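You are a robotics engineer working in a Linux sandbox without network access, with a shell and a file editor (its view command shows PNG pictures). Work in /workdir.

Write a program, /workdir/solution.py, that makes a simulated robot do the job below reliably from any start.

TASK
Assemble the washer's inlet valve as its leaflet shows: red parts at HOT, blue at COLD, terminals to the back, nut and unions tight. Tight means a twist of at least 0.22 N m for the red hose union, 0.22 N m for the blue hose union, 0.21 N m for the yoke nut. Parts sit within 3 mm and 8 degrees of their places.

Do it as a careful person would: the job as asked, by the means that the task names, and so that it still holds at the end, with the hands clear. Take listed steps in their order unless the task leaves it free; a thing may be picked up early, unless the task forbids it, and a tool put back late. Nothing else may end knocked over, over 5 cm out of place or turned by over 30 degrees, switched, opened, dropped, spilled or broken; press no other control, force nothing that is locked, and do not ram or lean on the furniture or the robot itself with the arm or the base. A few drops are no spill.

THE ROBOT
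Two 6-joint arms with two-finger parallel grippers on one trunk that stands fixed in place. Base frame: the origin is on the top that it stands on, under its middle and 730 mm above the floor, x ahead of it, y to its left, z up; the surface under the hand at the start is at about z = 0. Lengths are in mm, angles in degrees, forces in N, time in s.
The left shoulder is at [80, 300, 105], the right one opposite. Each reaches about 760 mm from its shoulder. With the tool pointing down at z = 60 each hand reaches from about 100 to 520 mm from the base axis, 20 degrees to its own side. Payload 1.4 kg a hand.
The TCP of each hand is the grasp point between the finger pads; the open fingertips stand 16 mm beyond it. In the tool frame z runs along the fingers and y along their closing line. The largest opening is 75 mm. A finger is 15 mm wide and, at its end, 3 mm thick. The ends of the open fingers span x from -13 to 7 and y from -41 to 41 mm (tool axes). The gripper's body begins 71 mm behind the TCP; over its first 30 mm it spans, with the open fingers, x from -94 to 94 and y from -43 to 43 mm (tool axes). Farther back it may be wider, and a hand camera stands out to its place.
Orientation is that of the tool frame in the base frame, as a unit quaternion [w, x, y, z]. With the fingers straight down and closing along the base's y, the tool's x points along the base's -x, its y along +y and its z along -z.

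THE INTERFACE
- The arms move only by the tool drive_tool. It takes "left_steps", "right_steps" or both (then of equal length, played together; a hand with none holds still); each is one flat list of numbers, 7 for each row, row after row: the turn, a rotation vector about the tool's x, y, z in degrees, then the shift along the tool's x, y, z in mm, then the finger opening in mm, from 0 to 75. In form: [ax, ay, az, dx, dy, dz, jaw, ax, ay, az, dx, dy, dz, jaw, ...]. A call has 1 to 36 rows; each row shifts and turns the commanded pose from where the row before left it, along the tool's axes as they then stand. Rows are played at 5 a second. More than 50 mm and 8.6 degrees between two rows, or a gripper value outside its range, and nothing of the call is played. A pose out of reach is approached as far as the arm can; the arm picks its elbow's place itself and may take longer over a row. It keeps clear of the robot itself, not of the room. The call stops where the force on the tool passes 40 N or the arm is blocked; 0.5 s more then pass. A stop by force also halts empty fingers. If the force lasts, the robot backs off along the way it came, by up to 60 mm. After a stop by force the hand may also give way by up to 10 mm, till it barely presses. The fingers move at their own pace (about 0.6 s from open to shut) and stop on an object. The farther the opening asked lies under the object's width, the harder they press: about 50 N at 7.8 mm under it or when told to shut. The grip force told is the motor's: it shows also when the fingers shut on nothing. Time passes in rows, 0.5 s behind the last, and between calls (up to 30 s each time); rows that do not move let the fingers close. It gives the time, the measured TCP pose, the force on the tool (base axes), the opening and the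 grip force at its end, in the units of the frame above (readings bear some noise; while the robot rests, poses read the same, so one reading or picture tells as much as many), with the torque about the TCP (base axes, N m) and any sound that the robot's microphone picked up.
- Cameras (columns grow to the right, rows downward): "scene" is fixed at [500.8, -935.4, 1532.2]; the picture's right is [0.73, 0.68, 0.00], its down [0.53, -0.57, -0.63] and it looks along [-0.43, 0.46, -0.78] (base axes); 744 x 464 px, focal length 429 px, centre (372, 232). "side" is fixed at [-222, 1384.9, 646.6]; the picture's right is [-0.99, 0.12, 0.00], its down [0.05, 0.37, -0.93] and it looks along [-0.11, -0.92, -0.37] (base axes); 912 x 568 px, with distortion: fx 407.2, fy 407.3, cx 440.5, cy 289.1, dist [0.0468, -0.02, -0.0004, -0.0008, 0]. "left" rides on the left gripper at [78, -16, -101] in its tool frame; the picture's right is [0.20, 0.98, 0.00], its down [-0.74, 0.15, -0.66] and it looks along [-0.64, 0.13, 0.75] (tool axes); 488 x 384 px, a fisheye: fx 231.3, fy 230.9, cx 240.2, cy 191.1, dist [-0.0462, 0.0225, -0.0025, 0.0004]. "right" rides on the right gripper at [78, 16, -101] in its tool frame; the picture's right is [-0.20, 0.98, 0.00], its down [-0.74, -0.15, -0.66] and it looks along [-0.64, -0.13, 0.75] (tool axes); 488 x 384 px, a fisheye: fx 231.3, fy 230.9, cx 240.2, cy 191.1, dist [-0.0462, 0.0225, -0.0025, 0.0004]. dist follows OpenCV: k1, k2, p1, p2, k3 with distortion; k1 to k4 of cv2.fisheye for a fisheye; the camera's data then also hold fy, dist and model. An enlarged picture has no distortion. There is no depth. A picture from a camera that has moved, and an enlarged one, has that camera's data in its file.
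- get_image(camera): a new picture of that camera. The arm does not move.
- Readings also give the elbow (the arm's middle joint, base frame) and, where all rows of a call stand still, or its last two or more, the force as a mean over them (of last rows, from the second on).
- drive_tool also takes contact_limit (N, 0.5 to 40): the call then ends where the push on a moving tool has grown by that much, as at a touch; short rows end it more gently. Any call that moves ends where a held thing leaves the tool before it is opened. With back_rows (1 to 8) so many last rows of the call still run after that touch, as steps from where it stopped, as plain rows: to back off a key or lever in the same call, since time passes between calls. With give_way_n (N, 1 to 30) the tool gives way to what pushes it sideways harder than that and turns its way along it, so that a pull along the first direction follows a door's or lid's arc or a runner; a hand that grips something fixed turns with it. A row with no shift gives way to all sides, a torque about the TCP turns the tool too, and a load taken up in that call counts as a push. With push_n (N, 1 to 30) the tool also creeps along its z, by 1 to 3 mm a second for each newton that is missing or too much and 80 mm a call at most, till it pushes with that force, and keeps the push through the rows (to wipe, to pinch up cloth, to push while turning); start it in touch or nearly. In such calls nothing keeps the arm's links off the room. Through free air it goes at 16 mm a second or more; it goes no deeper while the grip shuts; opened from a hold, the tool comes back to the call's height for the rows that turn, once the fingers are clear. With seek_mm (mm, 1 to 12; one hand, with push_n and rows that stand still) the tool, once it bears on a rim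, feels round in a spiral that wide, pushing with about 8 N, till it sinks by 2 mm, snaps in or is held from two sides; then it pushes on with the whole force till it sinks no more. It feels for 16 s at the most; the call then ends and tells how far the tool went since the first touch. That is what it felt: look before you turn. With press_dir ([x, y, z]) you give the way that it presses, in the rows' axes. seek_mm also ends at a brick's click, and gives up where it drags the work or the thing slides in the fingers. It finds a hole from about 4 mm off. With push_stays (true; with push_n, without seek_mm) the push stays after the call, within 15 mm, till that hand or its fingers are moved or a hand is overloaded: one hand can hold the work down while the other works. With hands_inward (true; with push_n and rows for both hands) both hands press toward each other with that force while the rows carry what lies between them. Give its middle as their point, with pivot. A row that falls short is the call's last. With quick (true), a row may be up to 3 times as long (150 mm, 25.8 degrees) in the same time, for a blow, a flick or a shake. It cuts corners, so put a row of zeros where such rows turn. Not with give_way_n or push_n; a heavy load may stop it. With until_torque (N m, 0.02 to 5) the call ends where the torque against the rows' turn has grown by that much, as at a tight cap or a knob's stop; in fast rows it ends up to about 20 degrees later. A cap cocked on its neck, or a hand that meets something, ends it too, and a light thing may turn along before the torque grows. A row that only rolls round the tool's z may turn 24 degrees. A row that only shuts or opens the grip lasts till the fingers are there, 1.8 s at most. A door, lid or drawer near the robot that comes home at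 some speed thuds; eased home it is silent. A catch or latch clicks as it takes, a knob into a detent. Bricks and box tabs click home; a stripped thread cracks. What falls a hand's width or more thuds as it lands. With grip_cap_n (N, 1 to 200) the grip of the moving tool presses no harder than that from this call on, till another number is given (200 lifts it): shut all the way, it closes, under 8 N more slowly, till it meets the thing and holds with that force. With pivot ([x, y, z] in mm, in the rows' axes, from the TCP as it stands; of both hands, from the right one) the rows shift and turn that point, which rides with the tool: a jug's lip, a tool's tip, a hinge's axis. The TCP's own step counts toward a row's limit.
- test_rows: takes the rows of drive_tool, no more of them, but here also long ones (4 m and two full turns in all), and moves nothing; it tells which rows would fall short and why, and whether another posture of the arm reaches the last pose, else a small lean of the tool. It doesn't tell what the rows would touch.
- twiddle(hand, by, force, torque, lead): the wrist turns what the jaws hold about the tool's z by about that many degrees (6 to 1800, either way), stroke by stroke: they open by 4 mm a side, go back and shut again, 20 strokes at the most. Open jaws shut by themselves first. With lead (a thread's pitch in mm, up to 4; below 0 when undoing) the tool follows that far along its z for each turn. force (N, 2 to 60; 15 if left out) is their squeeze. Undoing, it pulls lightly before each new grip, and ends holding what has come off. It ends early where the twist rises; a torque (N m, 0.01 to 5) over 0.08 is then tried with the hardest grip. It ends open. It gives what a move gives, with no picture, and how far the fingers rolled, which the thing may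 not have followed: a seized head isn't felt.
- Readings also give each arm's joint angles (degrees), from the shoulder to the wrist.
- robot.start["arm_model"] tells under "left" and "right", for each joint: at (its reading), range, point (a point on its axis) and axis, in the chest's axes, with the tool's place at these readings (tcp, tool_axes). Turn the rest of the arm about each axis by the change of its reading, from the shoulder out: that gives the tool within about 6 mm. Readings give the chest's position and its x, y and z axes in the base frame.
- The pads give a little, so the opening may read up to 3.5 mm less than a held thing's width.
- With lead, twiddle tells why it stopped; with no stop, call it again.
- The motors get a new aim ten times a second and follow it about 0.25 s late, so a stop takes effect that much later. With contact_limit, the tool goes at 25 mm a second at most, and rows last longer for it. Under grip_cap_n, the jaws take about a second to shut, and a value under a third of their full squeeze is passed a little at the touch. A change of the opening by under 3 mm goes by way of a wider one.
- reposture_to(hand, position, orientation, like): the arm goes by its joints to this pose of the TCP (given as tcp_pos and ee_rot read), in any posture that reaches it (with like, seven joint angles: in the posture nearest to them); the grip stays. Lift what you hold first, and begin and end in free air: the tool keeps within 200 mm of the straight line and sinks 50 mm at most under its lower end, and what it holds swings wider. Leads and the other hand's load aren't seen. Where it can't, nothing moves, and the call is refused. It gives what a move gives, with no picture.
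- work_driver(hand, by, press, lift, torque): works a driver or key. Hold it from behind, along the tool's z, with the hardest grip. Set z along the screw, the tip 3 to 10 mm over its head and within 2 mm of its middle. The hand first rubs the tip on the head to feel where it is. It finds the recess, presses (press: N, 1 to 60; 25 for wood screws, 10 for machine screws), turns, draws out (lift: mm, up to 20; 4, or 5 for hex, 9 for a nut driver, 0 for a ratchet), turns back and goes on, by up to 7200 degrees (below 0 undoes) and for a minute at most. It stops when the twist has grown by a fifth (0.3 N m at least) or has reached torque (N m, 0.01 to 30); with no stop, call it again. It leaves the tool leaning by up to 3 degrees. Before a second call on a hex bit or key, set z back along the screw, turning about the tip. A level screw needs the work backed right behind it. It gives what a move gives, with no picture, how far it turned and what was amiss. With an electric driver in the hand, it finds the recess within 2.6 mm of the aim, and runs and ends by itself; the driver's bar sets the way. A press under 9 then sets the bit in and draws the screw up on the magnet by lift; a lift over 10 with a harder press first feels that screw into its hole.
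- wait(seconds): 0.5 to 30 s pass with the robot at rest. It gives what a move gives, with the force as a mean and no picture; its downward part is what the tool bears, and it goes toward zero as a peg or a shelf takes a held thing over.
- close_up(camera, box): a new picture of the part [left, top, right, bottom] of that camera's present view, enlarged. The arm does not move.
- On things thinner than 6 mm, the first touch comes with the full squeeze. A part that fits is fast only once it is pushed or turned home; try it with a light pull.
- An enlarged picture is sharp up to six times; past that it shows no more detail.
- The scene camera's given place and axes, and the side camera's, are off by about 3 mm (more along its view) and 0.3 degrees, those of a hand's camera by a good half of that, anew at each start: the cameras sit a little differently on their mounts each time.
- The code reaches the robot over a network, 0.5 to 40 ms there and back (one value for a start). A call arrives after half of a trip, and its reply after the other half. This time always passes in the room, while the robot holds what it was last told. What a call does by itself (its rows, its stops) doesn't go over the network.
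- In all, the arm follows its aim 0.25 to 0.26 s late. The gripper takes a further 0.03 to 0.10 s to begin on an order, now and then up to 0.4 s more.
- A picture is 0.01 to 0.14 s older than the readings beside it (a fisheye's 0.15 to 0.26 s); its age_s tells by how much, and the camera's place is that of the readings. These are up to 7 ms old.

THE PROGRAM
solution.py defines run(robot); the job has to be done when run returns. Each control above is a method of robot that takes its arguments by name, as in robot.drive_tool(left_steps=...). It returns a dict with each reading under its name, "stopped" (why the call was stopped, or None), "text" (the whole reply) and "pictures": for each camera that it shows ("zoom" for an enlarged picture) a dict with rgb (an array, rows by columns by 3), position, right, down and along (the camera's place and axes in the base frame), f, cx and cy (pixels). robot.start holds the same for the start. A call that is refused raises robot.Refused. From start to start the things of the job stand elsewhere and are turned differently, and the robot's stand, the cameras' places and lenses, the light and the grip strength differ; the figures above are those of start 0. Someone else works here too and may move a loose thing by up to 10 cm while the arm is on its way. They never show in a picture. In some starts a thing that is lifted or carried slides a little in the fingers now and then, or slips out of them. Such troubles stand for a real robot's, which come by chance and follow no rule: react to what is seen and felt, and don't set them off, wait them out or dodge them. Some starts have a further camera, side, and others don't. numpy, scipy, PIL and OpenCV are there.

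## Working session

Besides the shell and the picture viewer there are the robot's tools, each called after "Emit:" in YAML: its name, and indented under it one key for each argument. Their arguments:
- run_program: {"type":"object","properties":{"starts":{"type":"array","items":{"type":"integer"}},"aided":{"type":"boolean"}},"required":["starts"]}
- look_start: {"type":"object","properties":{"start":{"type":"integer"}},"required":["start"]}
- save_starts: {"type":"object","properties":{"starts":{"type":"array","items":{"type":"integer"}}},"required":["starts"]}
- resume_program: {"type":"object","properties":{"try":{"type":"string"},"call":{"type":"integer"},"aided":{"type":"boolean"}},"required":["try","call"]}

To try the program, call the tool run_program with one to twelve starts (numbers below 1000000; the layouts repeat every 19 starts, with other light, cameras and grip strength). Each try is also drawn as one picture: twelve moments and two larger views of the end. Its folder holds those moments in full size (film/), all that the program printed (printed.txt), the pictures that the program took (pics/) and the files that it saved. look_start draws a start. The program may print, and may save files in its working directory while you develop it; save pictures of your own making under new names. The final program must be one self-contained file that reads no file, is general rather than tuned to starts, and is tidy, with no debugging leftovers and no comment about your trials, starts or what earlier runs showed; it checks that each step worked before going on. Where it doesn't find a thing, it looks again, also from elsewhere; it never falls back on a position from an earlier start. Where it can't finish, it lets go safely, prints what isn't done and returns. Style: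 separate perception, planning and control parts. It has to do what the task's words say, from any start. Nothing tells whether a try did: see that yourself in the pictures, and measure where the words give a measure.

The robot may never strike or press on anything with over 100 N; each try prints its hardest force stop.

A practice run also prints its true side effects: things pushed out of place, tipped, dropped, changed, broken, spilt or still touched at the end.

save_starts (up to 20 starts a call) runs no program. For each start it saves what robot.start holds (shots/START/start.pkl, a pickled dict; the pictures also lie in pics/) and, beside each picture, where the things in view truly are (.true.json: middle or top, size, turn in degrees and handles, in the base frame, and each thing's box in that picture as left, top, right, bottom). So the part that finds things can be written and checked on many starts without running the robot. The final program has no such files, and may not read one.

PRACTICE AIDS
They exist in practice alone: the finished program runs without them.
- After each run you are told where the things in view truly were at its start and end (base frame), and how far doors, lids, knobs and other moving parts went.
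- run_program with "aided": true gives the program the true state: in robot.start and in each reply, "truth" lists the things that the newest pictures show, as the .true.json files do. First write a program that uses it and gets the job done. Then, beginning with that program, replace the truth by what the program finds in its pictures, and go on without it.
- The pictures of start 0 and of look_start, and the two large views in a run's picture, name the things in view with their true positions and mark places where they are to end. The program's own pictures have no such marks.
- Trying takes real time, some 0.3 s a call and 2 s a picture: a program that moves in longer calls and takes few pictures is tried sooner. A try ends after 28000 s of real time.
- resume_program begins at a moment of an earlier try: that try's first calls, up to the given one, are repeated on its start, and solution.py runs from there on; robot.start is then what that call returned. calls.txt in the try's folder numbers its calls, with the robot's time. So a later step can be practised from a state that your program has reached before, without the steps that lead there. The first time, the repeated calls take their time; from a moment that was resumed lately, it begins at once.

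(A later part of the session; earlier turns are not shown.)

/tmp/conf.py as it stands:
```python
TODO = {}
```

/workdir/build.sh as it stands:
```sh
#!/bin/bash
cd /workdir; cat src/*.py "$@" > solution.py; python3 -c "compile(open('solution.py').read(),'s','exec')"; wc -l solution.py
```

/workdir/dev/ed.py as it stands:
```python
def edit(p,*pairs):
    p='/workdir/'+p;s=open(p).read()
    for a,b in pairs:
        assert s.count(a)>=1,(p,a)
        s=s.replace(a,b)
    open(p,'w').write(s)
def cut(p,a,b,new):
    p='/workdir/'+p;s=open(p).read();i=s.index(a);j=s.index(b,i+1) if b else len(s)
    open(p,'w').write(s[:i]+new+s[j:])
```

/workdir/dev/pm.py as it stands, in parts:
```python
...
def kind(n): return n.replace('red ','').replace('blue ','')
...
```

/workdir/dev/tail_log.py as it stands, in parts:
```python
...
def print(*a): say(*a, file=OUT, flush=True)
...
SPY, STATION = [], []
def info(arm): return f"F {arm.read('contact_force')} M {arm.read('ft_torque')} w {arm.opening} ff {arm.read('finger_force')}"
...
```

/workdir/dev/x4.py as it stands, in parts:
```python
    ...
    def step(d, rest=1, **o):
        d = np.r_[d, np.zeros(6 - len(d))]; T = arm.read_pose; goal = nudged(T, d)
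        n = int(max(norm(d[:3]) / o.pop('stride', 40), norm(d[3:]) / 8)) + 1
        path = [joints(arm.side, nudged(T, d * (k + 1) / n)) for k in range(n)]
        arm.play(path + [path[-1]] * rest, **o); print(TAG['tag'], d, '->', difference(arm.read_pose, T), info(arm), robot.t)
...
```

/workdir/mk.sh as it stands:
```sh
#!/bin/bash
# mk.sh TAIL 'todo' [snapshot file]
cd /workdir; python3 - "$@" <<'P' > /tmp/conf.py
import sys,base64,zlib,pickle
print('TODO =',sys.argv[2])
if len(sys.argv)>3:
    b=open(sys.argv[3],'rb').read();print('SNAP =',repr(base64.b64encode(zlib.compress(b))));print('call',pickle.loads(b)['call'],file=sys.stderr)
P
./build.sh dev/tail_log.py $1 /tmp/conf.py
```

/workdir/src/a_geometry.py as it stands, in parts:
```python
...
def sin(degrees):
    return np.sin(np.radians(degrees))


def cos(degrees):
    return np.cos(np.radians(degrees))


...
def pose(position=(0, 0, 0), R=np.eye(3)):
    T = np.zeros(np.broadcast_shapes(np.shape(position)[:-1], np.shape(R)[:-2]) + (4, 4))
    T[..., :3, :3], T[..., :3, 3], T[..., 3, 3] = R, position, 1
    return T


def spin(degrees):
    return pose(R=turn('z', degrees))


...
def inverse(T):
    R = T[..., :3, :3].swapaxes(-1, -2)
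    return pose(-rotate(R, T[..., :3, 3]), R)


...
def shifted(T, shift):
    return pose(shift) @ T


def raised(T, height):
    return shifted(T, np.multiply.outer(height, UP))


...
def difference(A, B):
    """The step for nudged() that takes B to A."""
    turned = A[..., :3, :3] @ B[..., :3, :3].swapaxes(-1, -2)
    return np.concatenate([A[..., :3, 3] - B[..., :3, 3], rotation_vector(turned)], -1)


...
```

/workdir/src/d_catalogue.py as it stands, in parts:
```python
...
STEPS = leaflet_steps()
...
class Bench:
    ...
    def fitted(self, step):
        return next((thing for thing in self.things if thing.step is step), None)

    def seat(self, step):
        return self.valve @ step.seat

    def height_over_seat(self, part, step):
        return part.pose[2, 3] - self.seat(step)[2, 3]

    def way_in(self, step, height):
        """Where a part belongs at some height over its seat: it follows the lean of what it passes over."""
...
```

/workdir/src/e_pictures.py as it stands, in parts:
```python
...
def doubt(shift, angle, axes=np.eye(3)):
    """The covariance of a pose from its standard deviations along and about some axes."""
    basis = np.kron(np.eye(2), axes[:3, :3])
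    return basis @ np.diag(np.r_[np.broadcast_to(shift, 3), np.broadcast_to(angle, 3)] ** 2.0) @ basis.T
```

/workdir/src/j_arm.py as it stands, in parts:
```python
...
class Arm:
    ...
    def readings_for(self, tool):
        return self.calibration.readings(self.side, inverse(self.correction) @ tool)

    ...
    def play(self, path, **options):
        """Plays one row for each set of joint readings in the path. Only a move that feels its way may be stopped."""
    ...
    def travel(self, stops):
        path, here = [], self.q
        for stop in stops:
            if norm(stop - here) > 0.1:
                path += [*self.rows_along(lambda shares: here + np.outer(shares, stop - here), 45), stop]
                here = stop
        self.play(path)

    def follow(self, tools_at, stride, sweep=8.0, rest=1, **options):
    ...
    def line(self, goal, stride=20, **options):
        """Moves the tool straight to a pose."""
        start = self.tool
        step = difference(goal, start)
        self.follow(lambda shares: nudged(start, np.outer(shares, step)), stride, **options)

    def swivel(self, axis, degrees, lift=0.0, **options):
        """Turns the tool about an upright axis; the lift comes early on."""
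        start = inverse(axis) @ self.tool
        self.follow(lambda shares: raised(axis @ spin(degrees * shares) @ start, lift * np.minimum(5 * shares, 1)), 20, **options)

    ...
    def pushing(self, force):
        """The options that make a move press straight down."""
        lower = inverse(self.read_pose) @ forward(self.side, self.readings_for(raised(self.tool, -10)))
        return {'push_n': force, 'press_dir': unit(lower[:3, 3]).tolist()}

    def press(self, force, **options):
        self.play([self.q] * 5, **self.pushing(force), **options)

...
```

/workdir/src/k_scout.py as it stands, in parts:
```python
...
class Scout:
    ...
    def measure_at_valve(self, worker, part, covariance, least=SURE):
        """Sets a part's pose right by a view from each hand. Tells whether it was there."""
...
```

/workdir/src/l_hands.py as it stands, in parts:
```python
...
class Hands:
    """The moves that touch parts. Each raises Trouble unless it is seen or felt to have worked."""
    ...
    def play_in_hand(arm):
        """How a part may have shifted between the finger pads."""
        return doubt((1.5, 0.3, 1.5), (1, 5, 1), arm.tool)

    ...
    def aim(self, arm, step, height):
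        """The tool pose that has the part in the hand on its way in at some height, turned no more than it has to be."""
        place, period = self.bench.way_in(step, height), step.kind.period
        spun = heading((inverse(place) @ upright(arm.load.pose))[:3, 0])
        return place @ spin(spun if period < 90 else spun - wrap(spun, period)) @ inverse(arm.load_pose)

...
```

```bash
cd /workdir; cat > dev/x10.py <<'E'
def wiggle(hands, arm, step, radius, twist, force, turns=2):
    start = arm.tool; axis = pose(arm.load.pose[:3, 3])
    off = difference(hands.aim(arm, step, hands.bench.height_over_seat(arm.load, step)), start)[:3] * [1, 1, 0]
    s = np.linspace(0, 1, 8 * turns + 3)[1:]
    env = np.minimum(np.minimum(s, 1 - s) * (4 * turns + 1), 1)
    a = 360 * (turns + .25) * s
    shifts = np.minimum(4 * s, 1)[:, None] * off + (radius * env)[:, None] * np.c_[cos(a), sin(a), 0 * a]
    tw = twist * np.array([0, 1, 0, -1])[(np.arange(len(s)) + 1) % 4] * (s < .9)
    tools = shifted(axis @ spin(tw) @ inverse(axis) @ start, shifts)
    arm.play([*arm.readings_for(tools)] + [arm.readings_for(tools[-1])] * 2, **arm.pushing(force))
def trials(hands, step, transfer):
    arm, part, bench = transfer.arm, transfer.arm.load, hands.bench
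    home = step.thread + 2.5 if step.thread else 4
    gate = 14.5 if step.thread else 8.5
    rng = np.random.default_rng(1); k = 0
    def look(): hands.scout.measure_at_valve(arm, part, hands.play_in_hand(arm) + doubt(1, 1))
    def h(): return round(float(bench.height_over_seat(part, step)), 1)
    def off(): return difference(part.pose, bench.way_in(step, h()))[:2]
    look()
    for gap in (6, 4, 2.2, 0.8): arm.line(hands.aim(arm, step, step.entry + gap))
    arm.line(hands.aim(arm, step, gate + 5), stride=4, contact_limit=15)
    for trial in range(TODO['n']):
        if bench.fitted(step.onto) is None: return
        a = rng.uniform(0, 360); d = 1.3 * np.array([cos(a), sin(a), 0])
        arm.line(hands.aim(arm, step, gate + 4)); arm.line(hands.aim(arm, step, gate + 4)); arm.line(shifted(hands.aim(arm, step, gate + 2), d))
        look()
        arm.line(shifted(hands.aim(arm, step, gate + 1), d)); o0 = off()
        arm.line(shifted(hands.aim(arm, step, step.thread - 3), d), stride=3, contact_limit=12); h1, o1 = h(), off()
        arm.press(4); h2 = h(); t = SPY[0].t
        if h2 < home: print('TRIAL', step.kind.name, 'in', o0, o1, h1, h2); name = None
        else:
            name = ('seek6', 'circle3', 'twist', 'both')[k % 4]; k += 1
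            if name == 'seek6': arm.press(6, seek_mm=6)
            if name == 'circle3': wiggle(hands, arm, step, 3, 0, 4)
            if name == 'twist': wiggle(hands, arm, step, 0, 7, 4)
            if name == 'both': wiggle(hands, arm, step, 2, 7, 4)
            print('TRIAL', step.kind.name, name, 'OK' if h() < home else 'FAIL', o0, o1, h1, h2, h(), off(), round(SPY[0].t - t), info(arm))
        if step.thread: arm.swivel(bench.seat(step), 10)
        arm.line(raised(arm.tool, 6), stride=3)
        if step.thread: arm.swivel(bench.seat(step), -10)
_insert = Hands.insert
def insert(hands, step, transfer):
    if STEPS.index(step) in (4, 14): trials(hands, step, transfer)
    if STEPS.index(step) == 14: raise RuntimeError('done')
    _insert(hands, step, transfer)
Hands.insert = insert
E
cat dev/x6.py dev/x10.py > /tmp/x.py; ./mk.sh /tmp/x.py "{'steps':[0,2,4,10,12,14],'n':20}"
```

```text
2256 solution.py
```

Emit:
run_program:
  starts: [2,5,1,14]
  aided: true

```text
start 2: the program ran to its end; ended at 50 s after 34 calls; force stops 0; side effects: none; picture: runs/031_start2/film.png
truly, at the start (base frame, mm): diaphragm middle [501.0, 227.0, 20.0], turned -56.0 degrees; plunger middle [441.0, 174.0, 26.0], turned 0.0 degrees; plunger guide middle [222.0, 223.0, 35.0], turned -136.0 degrees; red coil middle [185.0, 11.0, 17.0], turned -123.0 degrees; strainer middle [250.0, 349.0, 28.0], turned -170.0 degrees; hose washer middle [289.0, 210.0, 22.0], turned -90.0 degrees; diaphragm middle [377.0, -372.0, 20.0], turned -69.0 degrees; plunger middle [519.0, -195.0, 26.0], turned 110.0 degrees; plunger guide middle [294.0, -359.0, 35.0], turned -114.0 degrees; blue coil middle [469.0, 357.0, 29.0], turned -80.0 degrees; strainer middle [271.0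, -122.0, 28.0], turned -62.0 degrees; hose washer middle [289.0, -170.0, 22.0], turned -90.0 degrees; coil yoke middle [279.0, 95.0, 22.0], turned -90.0 degrees; red hose union middle [235.0, -236.0, 35.0], turned -109.0 degrees; blue hose union middle [311.0, 264.0, 35.0], turned 127.0 degrees; yoke nut middle [204.0, -130.0, 13.0], turned 58.0 degrees
truly, at the end (base frame, mm): diaphragm middle [501.0, 227.0, 20.0], turned -56.0 degrees; plunger middle [441.0, 174.0, 26.0], turned 0.0 degrees; plunger guide middle [222.0, 223.0, 35.0], turned -136.0 degrees; red coil middle [185.0, 11.0, 17.0], turned -123.0 degrees; strainer middle [250.0, 349.0, 28.0], turned -170.0 degrees; hose washer middle [289.0, 210.0, 22.0], turned -90.0 degrees; diaphragm middle [377.0, -372.0, 20.0], turned -69.0 degrees; plunger middle [519.0, -195.0, 26.0], turned 110.0 degrees; plunger guide middle [294.0, -359.0, 35.0], turned -114.0 degrees; blue coil middle [469.0, 357.0, 29.0], turned -80.0 degrees; strainer middle [271.0, -122.0, 28.0], turned -62.0 degrees; hose washer middle [289.0, -170.0, 22.0], turned -90.0 degrees; coil yoke middle [279.0, 95.0, 22.0], turned -90.0 degrees; red hose union middle [235.0, -236.0, 35.0], turned -109.0 degrees; blue hose union middle [311.0, 264.0, 35.0], turned 127.0 degrees; yoke nut middle [204.0, -130.0, 13.0], turned 58.0 degrees

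start 5: the program ran to its end; ended at 57 s after 34 calls; force stops 0; side effects: none; picture: runs/031_start5/film.png
truly, at the start (base frame, mm): diaphragm middle [172.0, 203.0, 20.0], turned 45.0 degrees; plunger middle [312.0, 455.0, 26.0], turned 177.0 degrees; plunger guide middle [295.0, 287.0, 35.0], turned -127.0 degrees; red coil middle [521.0, -253.0, 17.0], turned 119.0 degrees; strainer middle [481.0, 439.0, 28.0], turned -52.0 degrees; hose washer middle [239.0, 260.0, 22.0], turned -90.0 degrees; diaphragm middle [141.0, -66.0, 8.0], turned -53.0 degrees; plunger middle [409.0, -207.0, 26.0], turned -38.0 degrees; plunger guide middle [396.0, -265.0, 35.0], turned -112.0 degrees; blue coil middle [262.0, 408.0, 29.0], turned -84.0 degrees; strainer middle [173.0, 100.0, 28.0], turned -62.0 degrees; coil yoke middle [229.0, 145.0, 22.0], turned -90.0 degrees; red hose union middle [192.0, -209.0, 35.0], turned -175.0 degrees; blue hose union middle [341.0, 395.0, 35.0], turned -61.0 degrees; yoke nut middle [244.0, 30.0, 21.0], turned -151.0 degrees; valve body middle [372.0, 70.0, 60.0], turned -90.0 degrees
truly, at the end (base frame, mm): diaphragm middle [172.0, 203.0, 20.0], turned 45.0 degrees; plunger middle [312.0, 455.0, 26.0], turned 177.0 degrees; plunger guide middle [295.0, 287.0, 35.0], turned -127.0 degrees; red coil middle [521.0, -253.0, 17.0], turned 119.0 degrees; strainer middle [481.0, 439.0, 28.0], turned -52.0 degrees; hose washer middle [239.0, 260.0, 22.0], turned -90.0 degrees; diaphragm middle [141.0, -66.0, 8.0], turned -53.0 degrees; plunger middle [409.0, -207.0, 26.0], turned -38.0 degrees; plunger guide middle [396.0, -265.0, 35.0], turned -112.0 degrees; blue coil middle [262.0, 408.0, 29.0], turned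 -84.0 degrees; strainer middle [173.0, 100.0, 28.0], turned -62.0 degrees; coil yoke middle [229.0, 145.0, 22.0], turned -90.0 degrees; red hose union middle [192.0, -209.0, 35.0], turned -175.0 degrees; blue hose union middle [341.0, 395.0, 35.0], turned -61.0 degrees; yoke nut middle [244.0, 30.0, 21.0], turned -151.0 degrees; dryer ball middle [232.0, -561.0, 26.0], turned -176.0 degrees

start 1: the program ran to its end; ended at 51 s after 34 calls; force stops 0; side effects: none; picture: runs/031_start1/film.png
truly, at the start (base frame, mm): diaphragm middle [287.0, 49.0, 20.0], turned -128.0 degrees; plunger middle [293.0, 351.0, 26.0], turned -92.0 degrees; plunger guide middle [536.0, 514.0, 35.0], turned -179.0 degrees; red coil middle [566.0, -268.0, 23.0], turned 170.0 degrees; strainer middle [450.0, 397.0, 28.0], turned -19.0 degrees; hose washer middle [289.0, 310.0, 22.0], turned -90.0 degrees; diaphragm middle [465.0, -274.0, 20.0], turned -36.0 degrees; plunger guide middle [328.0, -236.0, 35.0], turned 107.0 degrees; blue coil middle [359.0, 333.0, 29.0], turned -117.0 degrees; strainer middle [204.0, -113.0, 16.0], turned -177.0 degrees; hose washer middle [289.0, -70.0, 22.0], turned -90.0 degrees; coil yoke middle [279.0, 195.0, 22.0], turned -90.0 degrees; red hose union middle [389.0, -214.0, 35.0], turned 124.0 degrees; blue hose union middle [312.0, 432.0, 35.0], turned -26.0 degrees; yoke nut middle [215.0, 38.0, 21.0], turned -76.0 degrees; valve body middle [422.0, 120.0, 60.0], turned -90.0 degrees
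truly, at the end (base frame, mm): diaphragm middle [287.0, 49.0, 20.0], turned -128.0 degrees; plunger middle [293.0, 351.0, 26.0], turned -92.0 degrees; plunger guide middle [536.0, 514.0, 35.0], turned -179.0 degrees; red coil middle [566.0, -268.0, 23.0], turned 170.0 degrees; strainer middle [450.0, 397.0, 28.0], turned -19.0 degrees; hose washer middle [289.0, 310.0, 22.0], turned -90.0 degrees; diaphragm middle [465.0, -274.0, 20.0], turned -36.0 degrees; plunger guide middle [328.0, -236.0, 35.0], turned 107.0 degrees; blue coil middle [359.0, 333.0, 29.0], turned -117.0 degrees; strainer middle [204.0, -113.0, 16.0], turned -177.0 degrees; coil yoke middle [279.0, 195.0, 22.0], turned -90.0 degrees; red hose union middle [389.0, -214.0, 35.0], turned 124.0 degrees; blue hose union middle [312.0, 432.0, 35.0], turned -26.0 degrees; yoke nut middle [215.0, 38.0, 21.0], turned -76.0 degrees; dryer ball middle [282.0, -511.0, 26.0], turned -176.0 degrees; dryer ball middle [360.0, -552.0, 26.0], turned -35.0 degrees

start 14: the program ran to its end; ended at 48 s after 34 calls; force stops 0; side effects: none; picture: runs/031_start14/film.png
truly, at the start (base frame, mm): diaphragm middle [236.0, 370.0, 20.0], turned -2.0 degrees; plunger middle [247.0, 284.0, 26.0], turned -22.0 degrees; plunger guide middle [565.0, 341.0, 23.0], turned -62.0 degrees; red coil middle [219.0, 11.0, 29.0], turned 85.0 degrees; strainer middle [473.0, 268.0, 28.0], turned 42.0 degrees; hose washer middle [289.0, 260.0, 22.0], turned -90.0 degrees; diaphragm middle [275.0, -27.0, 20.0], turned 94.0 degrees; plunger middle [402.0, -256.0, 26.0], turned 66.0 degrees; plunger guide middle [515.0, -214.0, 35.0], turned 77.0 degrees; blue coil middle [365.0, 407.0, 29.0],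 turned 54.0 degrees; strainer middle [498.0, -334.0, 28.0], turned 171.0 degrees; hose washer middle [289.0, -120.0, 22.0], turned -90.0 degrees; coil yoke middle [279.0, 145.0, 22.0], turned -90.0 degrees; red hose union middle [298.0, -175.0, 35.0], turned 39.0 degrees; blue hose union middle [193.0, 279.0, 28.0], turned -17.0 degrees; yoke nut middle [221.0, -74.0, 21.0], turned 85.0 degrees
truly, at the end (base frame, mm): diaphragm middle [236.0, 370.0, 20.0], turned -2.0 degrees; plunger middle [247.0, 284.0, 26.0], turned -22.0 degrees; plunger guide middle [565.0, 341.0, 23.0], turned -62.0 degrees; red coil middle [219.0, 11.0, 29.0], turned 85.0 degrees; strainer middle [473.0, 268.0, 28.0], turned 42.0 degrees; hose washer middle [289.0, 260.0, 22.0], turned -90.0 degrees; diaphragm middle [275.0, -27.0, 20.0], turned 94.0 degrees; plunger middle [402.0, -256.0, 26.0], turned 66.0 degrees; plunger guide middle [515.0, -214.0, 35.0], turned 77.0 degrees; blue coil middle [365.0, 407.0, 29.0], turned 54.0 degrees; strainer middle [498.0, -334.0, 28.0], turned 171.0 degrees; coil yoke middle [279.0, 145.0, 22.0], turned -90.0 degrees; red hose union middle [298.0, -175.0, 35.0], turned 39.0 degrees; blue hose union middle [193.0, 279.0, 28.0], turned -17.0 degrees; yoke nut middle [221.0, -74.0, 21.0], turned 85.0 degrees; dryer ball middle [282.0, -561.0, 26.0], turned -176.0 degrees
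```

```bash
cd /workdir; tail -22 runs/031_start2/out.txt | cut -c1-200
```

```text
  File "solution.py", line 2141, in wrapped
    r = method(self, *a, **k)
  File "solution.py", line 2141, in wrapped
    r = method(self, *a, **k)
  File "solution.py", line 1687, in survey
    station.go(arm, tool, NARROW)
    ~~~~~~~~~~^^^^^^^^^^^^^^^^^^^
  File "solution.py", line 1591, in go
    arm.travel([stops.pop(0)])
    ~~~~~~~~~~^^^^^^^^^^^^^^^^
  File "solution.py", line 1510, in travel
    self.play(path)
    ~~~~~~~~~^^^^^^
  File "solution.py", line 1481, in play
    poses = forward(self.side, np.vstack([self.q, path]))
                               ~~~~~~~~~^^^^^^^^^^^^^^^^
    return _nx.concatenate(arrs, 0, dtype=dtype, casting=casting)
           ~~~~~~~~~~~~~~~^^^^^^^^^^^^^^^^^^^^^^^^^^^^^^^^^^^^^^^
ValueError: all the input array dimensions except for the concatenation axis must match exactly, but along dimension 1, the array at index 0 has size 6 and the array at index 1 has size 0

end call 34 t 49.8 real 46 cpu 13 pics 16
```

```bash
cd /workdir/dev; python3 - <<'E'
from ed import *
edit('src/j_arm.py',('''                here = stop
        self.play(path)
''','''                here = stop
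        self.play(path or [here])
'''))
E
cd ..; ./mk.sh /tmp/x.py "{'steps':[0,2,4,10,12,14],'n':20}"
```

```text
2256 solution.py
```

Emit:
run_program:
  starts: [2,5,1,14]
  aided: true

```text
start 2: the program ran to its end; ended at 1019 s after 726 calls; force stops 0; side effects: none; picture: runs/032_start2/film.png
truly, at the start (base frame, mm): diaphragm middle [501.0, 227.0, 20.0], turned -56.0 degrees; plunger middle [441.0, 174.0, 26.0], turned 0.0 degrees; plunger guide middle [222.0, 223.0, 35.0], turned -136.0 degrees; red coil middle [185.0, 11.0, 17.0], turned -123.0 degrees; strainer middle [250.0, 349.0, 28.0], turned -170.0 degrees; hose washer middle [289.0, 210.0, 22.0], turned -90.0 degrees; diaphragm middle [377.0, -372.0, 20.0], turned -69.0 degrees; plunger middle [519.0, -195.0, 26.0], turned 110.0 degrees; plunger guide middle [294.0, -359.0, 35.0], turned -114.0 degrees; blue coil middle [469.0, 357.0, 29.0], turned -80.0 degrees; strainer middle [271.0, -122.0, 28.0], turned -62.0 degrees; hose washer middle [289.0, -170.0, 22.0], turned -90.0 degrees; coil yoke middle [279.0, 95.0, 22.0], turned -90.0 degrees; red hose union middle [235.0, -236.0, 35.0], turned -109.0 degrees; blue hose union middle [311.0, 264.0, 35.0], turned 127.0 degrees; yoke nut middle [204.0, -130.0, 13.0], turned 58.0 degrees
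truly, at the end (base frame, mm): diaphragm middle [430.0, 72.0, 48.0], turned 153.0 degrees; plunger middle [430.0, 72.0, 62.0], turned 18.0 degrees; plunger guide middle [430.0, 72.0, 71.0], turned -71.0 degrees; red coil middle [185.0, 11.0, 17.0], turned -123.0 degrees; strainer middle [370.0, 72.0, 64.0], turned 137.0 degrees; hose washer middle [370.0, 72.0, 72.0], turned -65.0 degrees; diaphragm middle [377.0, -372.0, 20.0], turned -69.0 degrees; plunger middle [519.0, -195.0, 26.0], turned 110.0 degrees; plunger guide middle [294.0, -359.0, 35.0], turned -114.0 degrees; blue coil middle [470.0, 357.0, 29.0], turned -80.0 degrees; strainer middle [272.0, -122.0, 28.0], turned -62.0 degrees; hose washer middle [289.0, -170.0, 22.0], turned -90.0 degrees; coil yoke middle [280.0, 95.0, 22.0], turned -90.0 degrees; red hose union middle [370.0, 72.0, 89.0], turned -52.0 degrees; blue hose union middle [312.0, 264.0, 35.0], turned 127.0 degrees; yoke nut middle [204.0, -130.0, 13.0], turned 56.0 degrees

start 5: the program did not end by itself; ended at 137 s after 83 calls; force stops 0; side effects: none; picture: runs/032_start5/film.png
truly, at the start (base frame, mm): diaphragm middle [172.0, 203.0, 20.0], turned 45.0 degrees; plunger middle [312.0, 455.0, 26.0], turned 177.0 degrees; plunger guide middle [295.0, 287.0, 35.0], turned -127.0 degrees; red coil middle [521.0, -253.0, 17.0], turned 119.0 degrees; strainer middle [481.0, 439.0, 28.0], turned -52.0 degrees; hose washer middle [239.0, 260.0, 22.0], turned -90.0 degrees; diaphragm middle [141.0, -66.0, 8.0], turned -53.0 degrees; plunger middle [409.0, -207.0, 26.0], turned -38.0 degrees; plunger guide middle [396.0, -265.0, 35.0], turned -112.0 degrees; blue coil middle [262.0, 408.0, 29.0],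 turned -84.0 degrees; strainer middle [173.0, 100.0, 28.0], turned -62.0 degrees; coil yoke middle [229.0, 145.0, 22.0], turned -90.0 degrees; red hose union middle [192.0, -209.0, 35.0], turned -175.0 degrees; blue hose union middle [341.0, 395.0, 35.0], turned -61.0 degrees; yoke nut middle [244.0, 30.0, 21.0], turned -151.0 degrees; valve body middle [372.0, 70.0, 60.0], turned -90.0 degrees
truly, at the end (base frame, mm): diaphragm middle [172.0, 203.0, 20.0], turned 45.0 degrees; plunger middle [312.0, 455.0, 26.0], turned 177.0 degrees; plunger guide middle [295.0, 287.0, 35.0], turned -127.0 degrees; red coil middle [521.0, -253.0, 17.0], turned 119.0 degrees; strainer middle [481.0, 439.0, 28.0], turned -52.0 degrees; hose washer middle [239.0, 260.0, 22.0], turned -90.0 degrees; diaphragm middle [141.0, -66.0, 8.0], turned -53.0 degrees; plunger middle [409.0, -207.0, 26.0], turned -38.0 degrees; plunger guide middle [396.0, -265.0, 35.0], turned -112.0 degrees; blue coil middle [262.0, 408.0, 29.0], turned -84.0 degrees; strainer middle [173.0, 100.0, 28.0], turned -62.0 degrees; coil yoke middle [229.0, 145.0, 22.0], turned -90.0 degrees; red hose union middle [192.0, -209.0, 35.0], turned -175.0 degrees; blue hose union middle [341.0, 395.0, 35.0], turned -61.0 degrees; yoke nut middle [244.0, 30.0, 21.0], turned -151.0 degrees; dryer ball middle [232.0, -561.0, 26.0], turned -176.0 degrees

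start 1: the program ran to its end; ended at 933 s after 676 calls; force stops 0; side effects: none; picture: runs/032_start1/film.png
truly, at the start (base frame, mm): diaphragm middle [287.0, 49.0, 20.0], turned -128.0 degrees; plunger middle [293.0, 351.0, 26.0], turned -92.0 degrees; plunger guide middle [536.0, 514.0, 35.0], turned -179.0 degrees; red coil middle [566.0, -268.0, 23.0], turned 170.0 degrees; strainer middle [450.0, 397.0, 28.0], turned -19.0 degrees; hose washer middle [289.0, 310.0, 22.0], turned -90.0 degrees; diaphragm middle [465.0, -274.0, 20.0], turned -36.0 degrees; plunger guide middle [328.0, -236.0, 35.0], turned 107.0 degrees; blue coil middle [359.0, 333.0, 29.0], turned -117.0 degrees; strainer middle [204.0, -113.0, 16.0], turned -177.0 degrees; hose washer middle [289.0, -70.0, 22.0], turned -90.0 degrees; coil yoke middle [279.0, 195.0, 22.0], turned -90.0 degrees; red hose union middle [389.0, -214.0, 35.0], turned 124.0 degrees; blue hose union middle [312.0, 432.0, 35.0], turned -26.0 degrees; yoke nut middle [215.0, 38.0, 21.0], turned -76.0 degrees; valve body middle [422.0, 120.0, 60.0], turned -90.0 degrees
truly, at the end (base frame, mm): diaphragm middle [446.0, 161.0, 48.0], turned -32.0 degrees; plunger middle [446.0, 161.0, 62.0], turned 80.0 degrees; plunger guide middle [446.0, 162.0, 71.0], turned 140.0 degrees; red coil middle [568.0, -269.0, 23.0], turned 172.0 degrees; strainer middle [386.0, 165.0, 64.0], turned -79.0 degrees; hose washer middle [387.0, 165.0, 72.0], turned -135.0 degrees; diaphragm middle [465.0, -274.0, 20.0], turned -36.0 degrees; plunger guide middle [328.0, -236.0, 35.0], turned 107.0 degrees; blue coil middle [359.0, 332.0, 29.0], turned -117.0 degrees; strainer middle [204.0, -113.0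, 16.0], turned -177.0 degrees; coil yoke middle [279.0, 195.0, 22.0], turned -90.0 degrees; red hose union middle [386.0, 165.0, 89.0], turned -122.0 degrees; blue hose union middle [312.0, 432.0, 35.0], turned -26.0 degrees; yoke nut middle [215.0, 38.0, 21.0], turned -76.0 degrees; dryer ball middle [282.0, -511.0, 26.0], turned -176.0 degrees; dryer ball middle [360.0, -552.0, 26.0], turned -35.0 degrees

start 14: the program ran to its end; ended at 1057 s after 735 calls; force stops 0; side effects: iv union0 is still touched; picture: runs/032_start14/film.png
truly, at the start (base frame, mm): diaphragm middle [236.0, 370.0, 20.0], turned -2.0 degrees; plunger middle [247.0, 284.0, 26.0], turned -22.0 degrees; plunger guide middle [565.0, 341.0, 23.0], turned -62.0 degrees; red coil middle [219.0, 11.0, 29.0], turned 85.0 degrees; strainer middle [473.0, 268.0, 28.0], turned 42.0 degrees; hose washer middle [289.0, 260.0, 22.0], turned -90.0 degrees; diaphragm middle [275.0, -27.0, 20.0], turned 94.0 degrees; plunger middle [402.0, -256.0, 26.0], turned 66.0 degrees; plunger guide middle [515.0, -214.0, 35.0], turned 77.0 degrees; blue coil middle [365.0, 407.0, 29.0], turned 54.0 degrees; strainer middle [498.0, -334.0, 28.0], turned 171.0 degrees; hose washer middle [289.0, -120.0, 22.0], turned -90.0 degrees; coil yoke middle [279.0, 145.0, 22.0], turned -90.0 degrees; red hose union middle [298.0, -175.0, 35.0], turned 39.0 degrees; blue hose union middle [193.0, 279.0, 28.0], turned -17.0 degrees; yoke nut middle [221.0, -74.0, 21.0], turned 85.0 degrees
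truly, at the end (base frame, mm): diaphragm middle [440.0, 107.0, 48.0], turned 164.0 degrees; plunger middle [440.0, 107.0, 62.0], turned -47.0 degrees; plunger guide middle [441.0, 107.0, 71.0], turned -25.0 degrees; red coil middle [219.0, 10.0, 29.0], turned 85.0 degrees; strainer middle [379.0, 107.0, 64.0], turned 68.0 degrees; hose washer middle [379.0, 106.0, 72.0], turned -75.0 degrees; diaphragm middle [276.0, -27.0, 20.0], turned 94.0 degrees; plunger middle [403.0, -256.0, 26.0], turned 66.0 degrees; plunger guide middle [516.0, -214.0, 35.0], turned 77.0 degrees; blue coil middle [366.0, 407.0, 29.0], turned 54.0 degrees; strainer middle [499.0, -334.0, 28.0], turned 171.0 degrees; hose washer middle [290.0, -120.0, 22.0], turned -90.0 degrees; coil yoke middle [280.0, 145.0, 22.0], turned -90.0 degrees; red hose union middle [378.0, 107.0, 97.0], turned 90.0 degrees; blue hose union middle [193.0, 278.0, 27.0], turned -16.0 degrees; yoke nut middle [222.0, -74.0, 21.0], turned 85.0 degrees
```

```bash
cd /workdir; tail -5 runs/032_start5/out.txt | cut -c1-200; tail -5 runs/032_start5/printed.txt; ls runs/032_start5; dmesg 2>/dev/null | tail -3; free -m; cat /sys/fs/cgroup/memory.peak /sys/fs/cgroup/memory.max /sys/fs/cgroup/memory.events 2>/dev/null; for s in 2 1 14; do echo == $s; grep -v "^ \|^==" runs/032_start$s/out.txt | cut -c1-150 | sed 's/ F \[.*//; s/TRIAL //; s/plunger //; s/red hose //'; done
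```

```text
    recognise 39 [ 412. -316.   22.] ('plunger guide', array([ 402.8, -265.8,   11.4]), 0, 0.75) 0.3s
    recognise 40 [ 415. -234.   22.] ('plunger', array([ 415.5, -207.5,   11.3]), 0, 0.85) 0.2s
    recognise 45 [262. 257.  22.] None 0.6s
    recognise 47 [353. 344.  22.] None 0.2s
    recognise 48 [354. 361.  22.] None 0.2s
calls.txt
film
film.png
out.txt
pics
printed.txt
solution.py
               total        used        free      shared  buff/cache   available
Mem:            3984         348        3522          13         343        3635
Swap:              0           0           0
== 2
guide seek6 OK [-0.68  0.05] [-0.49  0.72] 7.5 7.1 1.5 [3.79 2.64] 17
guide circle3 FAIL [ 0.03 -1.2 ] [ 0.72 -1.05] 7.3 7.1 6.9 [ 1.45 -0.35] 4
guide twist OK [-0.29  0.43] [-0.42  0.61] 7.6 7.2 -0.7 [0.57 0.24] 4
guide in [ 0.05 -1.13] [ 1.36 -0.36] -0.1 -0.1
guide both OK [1.1  1.09] [-0.35  1.37] 7.8 7.5 -0.6 [ 0.46 -0.78] 4
guide seek6 FAIL [-0.94 -0.01] [-1.35  0.57] 7.4 7.1 6.8 [-2.15 -4.16] 17
guide circle3 FAIL [-0.84 -0.2 ] [-1.57 -1.49] 8.3 7.7 7.9 [ 0.12 -0.45] 4
guide twist OK [-1.87  0.77] [-2.61  1.4 ] 7.8 7.3 -0.5 [1.   0.33] 4
guide both OK [-0.06 -0.31] [-0.63 -0.07] 7.7 7.2 -0.9 [ 1.63 -0.89] 5
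guide in [ 1.66 -0.33] [ 0.6  -0.36] -0.6 -0.8
guide seek6 FAIL [-1.   -0.62] [-1.22 -0.28] 8.3 7.6 7.6 [-1.36 -3.64] 17
guide circle3 FAIL [-2.31 -0.46] [-2.64 -0.11] 7.6 7.2 7.1 [-1.45  0.48] 4
guide twist OK [-0.51  1.4 ] [-0.24  1.52] 7.4 7.0 -1.4 [ 0.82 -0.67] 5
guide both OK [-0.08 -0.41] [-1.15 -0.15] 9.2 7.6 3.2 [1.6  0.08] 5
guide seek6 OK [-0.9   0.32] [-1.47  0.61] 7.0 6.6 2.3 [-1.52 -4.39] 18
guide circle3 OK [-1.25  0.89] [-0.9   0.62] 7.8 7.8 -0.3 [ 1.24 -0.17] 4
guide twist OK [-0.39  2.3 ] [-0.06  2.37] 8.4 8.0 -0.4 [1.17 0.5 ] 4
guide both OK [-1.23  1.86] [-1.17  1.81] 7.3 7.1 -0.7 [ 1.2  -0.41] 4
guide seek6 FAIL [-0.    1.86] [-0.1   1.51] 7.6 7.3 6.2 [0.52 0.13] 17
guide circle3 FAIL [0.46 1.55] [0.09 2.83] 7.3 7.2 7.4 [-0.08  1.67] 4
union seek6 FAIL [-1.34  0.33] [-1.57  2.3 ] 13.2 12.7 12.9 [-1.32 -0.44] 17
union in [ 0.43 -1.37] [ 0.03 -0.03] 6.1 6.2
union circle3 FAIL [0.79 0.37] [0.36 2.67] 14.1 13.7 13.6 [1.   2.15] 4
union twist OK [-0.38 -2.18] [-0.11 -0.52] 13.2 10.1 8.5 [1.96 1.32] 5
union both FAIL [-3.22  0.79] [-2.81  2.94] 13.1 13.0 13.3 [1.45 2.01] 4
union in [-2.06  0.86] [-0.51  0.7 ] 8.4 8.4
union seek6 OK [ 0.13 -0.26] [ 0.95 -1.39] 9.6 9.5 7.8 [-1.61  2.08] 17
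union circle3 FAIL [-3.15  0.64] [-0.6   2.68] 9.1 9.1 9.4 [2.05 1.43] 5
union twist OK [-1.79 -0.37] [-1.5   1.57] 13.0 12.5 4.8 [-0.01  0.81] 4
union in [-0.91 -0.9 ] [1.98 1.03] 8.6 8.8
union in [-0.01 -1.66] [1.4  1.06] 12.9 5.8
union both OK [-2.42 -0.72] [-1.55  1.78] 13.8 13.4 5.3 [1.66 1.83] 4
union in [-3.53  2.82] [-1.67  7.65] 8.8 1.4
union in [-0.98 -0.48] [0.66 1.82] 9.9 8.0
union in [-1.46  0.95] [-0.77  4.13] 7.4 4.7
union in [-0.65 -2.68] [-1.68  0.6 ] 4.4 0.2
hose union at HOT: the valve is not where it was
hose union at HOT: it slipped out of the fingers
hose union at HOT: there is no clear way
hose union at HOT: there is no clear way
hose union at HOT: there is no clear way
hose union at HOT: there is no clear way
hose union at HOT: there is no clear way
hose union at HOT: there is no clear way
Not done: diaphragm at COLD, at COLD, plunger guide at COLD, coil at HOT, coil at COLD, yoke, yoke nut, strainer at COLD, washer at COLD, hose
end call 726 t 1018.6 real 1881 cpu 218 pics 256
== 1
diaphragm at HOT: the grip failed
guide seek6 OK [-1.92 -0.05] [-1.46  0.85] 7.5 7.3 0.4 [1.33 2.87] 16
guide in [ 0.99 -0.16] [1.13 0.63] 7.6 3.2
guide circle3 FAIL [-0.76  0.98] [ 0.4 -0.1] 7.2 6.7 7.1 [1.33 0.55] 4
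guide twist FAIL [ 1.23 -0.77] [ 0.94 -0.99] 8.1 7.9 7.5 [ 4.36 -1.73] 4
guide both OK [-0.1   0.75] [-0.21  0.48] 7.7 6.9 -0.5 [ 0.95 -0.77] 5
guide seek6 OK [-0.88  1.27] [-1.35  1.04] 8.1 7.8 0.7 [1.66 2.13] 17
guide circle3 FAIL [ 0.19 -1.45] [-0.08 -1.56] 7.9 7.7 7.7 [0.98 0.13] 4
guide twist FAIL [-2.32  0.69] [-1.49  1.  ] 7.7 7.2 6.8 [ 2.02 -0.46] 4
guide both FAIL [-1.29 -0.23] [-1.37  1.37] 7.5 7.0 7.3 [ 2.76 -1.82] 4
guide seek6 FAIL [0.02 0.37] [0.11 0.22] 8.7 7.9 8.4 [-1.21 -4.2 ] 17
guide circle3 FAIL [-0.74 -0.15] [ 0.01 -0.46] 7.6 7.3 7.4 [0.79 0.52] 5
guide twist FAIL [-2.29 -0.74] [-2.16 -1.09] 8.0 7.8 7.2 [ 1.65 -2.37] 5
guide both OK [-1.74  1.68] [-0.33  0.64] 7.7 7.4 -0.5 [ 1.   -1.18] 4
guide seek6 FAIL [-0.01 -1.4 ] [-0.08 -1.3 ] 8.0 8.0 8.4 [-0.59 -4.44] 17
guide circle3 FAIL [-0.74  0.5 ] [-0.38  1.3 ] 7.9 7.8 7.8 [0.26 0.52] 4
guide twist OK [-1.42  0.57] [-1.53  0.02] 7.6 7.5 3.0 [ 1.49 -0.38] 4
guide in [0.43 0.1 ] [1.47 0.49] -0.2 -0.3
guide both OK [-2.66  1.16] [-1.03  0.15] 7.7 7.6 -0.7 [ 1.   -0.95] 4
guide seek6 FAIL [-0.15  2.39] [-0.33  0.84] 8.5 8.3 4.2 [-0.09  0.97] 17
guide in [-2.65  0.05] [-1.58  0.87] -0.4 -0.6
union seek6 OK [-1.02  0.36] [-1.91 -0.39] 9.2 9.0 3.6 [-1.87  0.76] 17
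union circle3 FAIL [ 0.21 -0.66] [ 0.14 -0.53] 14.0 13.9 13.9 [0.53 0.07] 4
union in [-0.32  1.45] [-1.56  0.52] 13.7 6.5
union in [0.86 0.21] [0.   0.21] 6.6 6.4
union in [-1.83 -0.56] [-0.32  0.87] 6.0 6.1
union in [-1.67 -0.55] [-2.08 -0.09] 8.9 8.7
union in [-0.54 -0.69] [-0.13  0.18] 6.4 6.3
union twist OK [-1.36 -1.03] [-1.37 -0.07] 9.5 9.4 6.0 [-0.7  -0.73] 4
union both OK [-1.12 -0.38] [-1.46 -0.19] 9.2 9.1 5.0 [-0.4   0.77] 4
union in [0.58 0.49] [ 0.05 -0.03] 9.7 6.4
union seek6 FAIL [-1.32 -2.21] [-1.67 -2.06] 12.1 11.9 11.6 [-2.71 -0.85] 17
union circle3 FAIL [ 0.97 -0.06] [-2.06 -0.41] 9.3 9.1 9.0 [-1.57 -0.08] 4
union in [-0.53  0.07] [0.29 0.29] 6.2 6.2
hose union at HOT: it slipped out of the fingers
hose union at HOT: there is no clear way
hose union at HOT: there is no clear way
hose union at HOT: there is no clear way
hose union at HOT: there is no clear way
hose union at HOT: there is no clear way
hose union at HOT: there is no clear way
hose union at HOT: there is no clear way
Not done: diaphragm at COLD, at COLD, plunger guide at COLD, coil at HOT, coil at COLD, yoke, yoke nut, strainer at COLD, washer at COLD, hose
end call 676 t 933.0 real 1552 cpu 173 pics 222
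== 14
guide seek6 OK [-1.01  1.35] [-1.71  1.25] 7.6 7.3 1.9 [-0.87 -2.58] 17
guide circle3 FAIL [ 0.38 -0.02] [ 0.65 -0.73] 8.3 7.8 8.1 [ 1.65 -0.25] 4
guide in [1.01 1.6 ] [0.33 0.94] 4.1 3.7
guide twist FAIL [ 1.44 -0.15] [ 1.76 -0.  ] 7.5 7.2 6.9 [ 3.79 -2.54] 4
guide both FAIL [-1.02  1.67] [0.16 1.1 ] 7.4 7.1 6.6 [ 2.78 -1.59] 5
guide seek6 FAIL [-1.58  1.72] [-2.12  1.23] 7.5 7.1 6.8 [-0.91 -1.32] 17
guide in [-0.36 -1.01] [ 0.15 -1.78] -0.4 -0.5
guide circle3 FAIL [-1.01  1.22] [ 0.59 -0.12] 7.1 7.0 6.6 [ 1.14 -0.37] 4
guide twist OK [-3.55 -0.14] [-3.73  0.97] 7.9 7.7 -0.5 [ 0.46 -0.56] 4
guide both FAIL [0.61 1.81] [0.9  0.85] 7.6 7.5 7.3 [ 4.23 -1.34] 4
guide seek6 FAIL [-1.48 -0.98] [-0.77 -0.01] 8.7 7.8 7.0 [ 1.47 -4.  ] 17
guide circle3 FAIL [-4.5   0.32] [-4.07  1.31] 8.1 7.9 8.0 [-1.3   1.57] 4
guide twist OK [-0.98  1.74] [-0.88 -0.12] 7.5 7.1 -1.1 [ 0.67 -0.7 ] 4
guide in [-0.62 -1.37] [ 0.1  -1.19] -0.3 -0.3
guide both OK [-3.03  1.09] [-1.59  1.32] 7.5 7.1 -0.8 [ 0.6 -0.7] 4
guide seek6 OK [-1.35  1.59] [-0.53  0.6 ] 7.6 7.2 0.8 [1.46 1.03] 10
guide circle3 FAIL [0.87 0.82] [ 4.57 -0.2 ] 5.4 6.1 6.3 [ 6.46 -1.27] 4
guide in [-3.1   0.04] [-1.36  1.02] -0.8 -1.1
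guide twist FAIL [1.18 0.88] [ 4.82 -0.17] 7.9 7.3 6.3 [ 7.06 -2.99] 4
guide both FAIL [-1.6   0.81] [2.32 0.01] 8.1 7.0 6.2 [ 7.82 -2.8 ] 4
union in [-1.85 -0.42] [-0.16  0.45] 8.7 8.7
union seek6 FAIL [ 0.23 -1.09] [ 0.77 -0.06] 14.0 13.8 13.6 [-0.43 -3.72] 17
union circle3 FAIL [0.38 1.78] [1.4  3.05] 13.8 13.5 13.2 [0.94 1.94] 4
union twist FAIL [ 0.75 -0.69] [1.3  0.86] 13.9 13.7 13.2 [ 2.96 -0.19] 4
union both FAIL [-0.71  0.94] [-0.43  2.78] 13.2 13.2 13.0 [0.73 0.05] 4
union seek6 OK [-1.78  0.7 ] [-1.04  1.09] 13.8 13.7 1.9 [0.02 0.66] 18
union circle3 FAIL [ 0.38 -1.45] [-0.07 -1.1 ] 13.7 13.2 13.2 [ 0.26 -0.74] 4
union twist OK [-1.26  0.36] [-1.74  0.58] 13.1 12.9 5.3 [-0.39  0.36] 4
union both OK [-3.79 -1.31] [-2.62  0.4 ] 13.4 13.2 5.7 [0.18 0.51] 5
union seek6 OK [0.6  0.66] [0.58 1.27] 13.6 13.3 6.2 [-2.33 -3.83] 17
union circle3 FAIL [1.93 0.39] [2.02 1.5 ] 13.6 13.4 13.3 [2.16 0.71] 4
union in [-1.86 -0.88] [-0.88 -0.66] 6.2 6.0
union twist FAIL [-1.35  1.03] [-1.    2.65] 13.0 13.0 12.6 [ 1.36 -0.01] 4
union both OK [-1.53 -1.28] [-0.64 -0.18] 13.4 13.2 5.2 [-0.35  0.  ] 5
union seek6 FAIL [-1.59  1.11] [-0.43  2.82] 13.0 12.8 12.1 [-0.88 -1.16] 17
union circle3 FAIL [-1.56  0.68] [-1.06  2.33] 13.3 13.1 13.2 [-0.04  2.12] 4
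union twist FAIL [ 0.67 -0.03] [1.28 2.52] 13.3 13.0 12.7 [ 4.73 -0.89] 5
union both OK [-0.8  -0.36] [-0.15  2.  ] 13.5 13.6 5.6 [0.11 0.37] 4
union seek6 OK [-2.48  1.18] [-0.53  2.01] 13.6 13.3 8.0 [-0.31 -2.45] 17
union circle3 FAIL [0.29 2.42] [1.63 3.47] 13.4 13.1 13.3 [1.99 2.95] 5
Traceback (most recent call last):
RuntimeError: done

end call 735 t 1057.0 real 2142 cpu 191 pics 227
```

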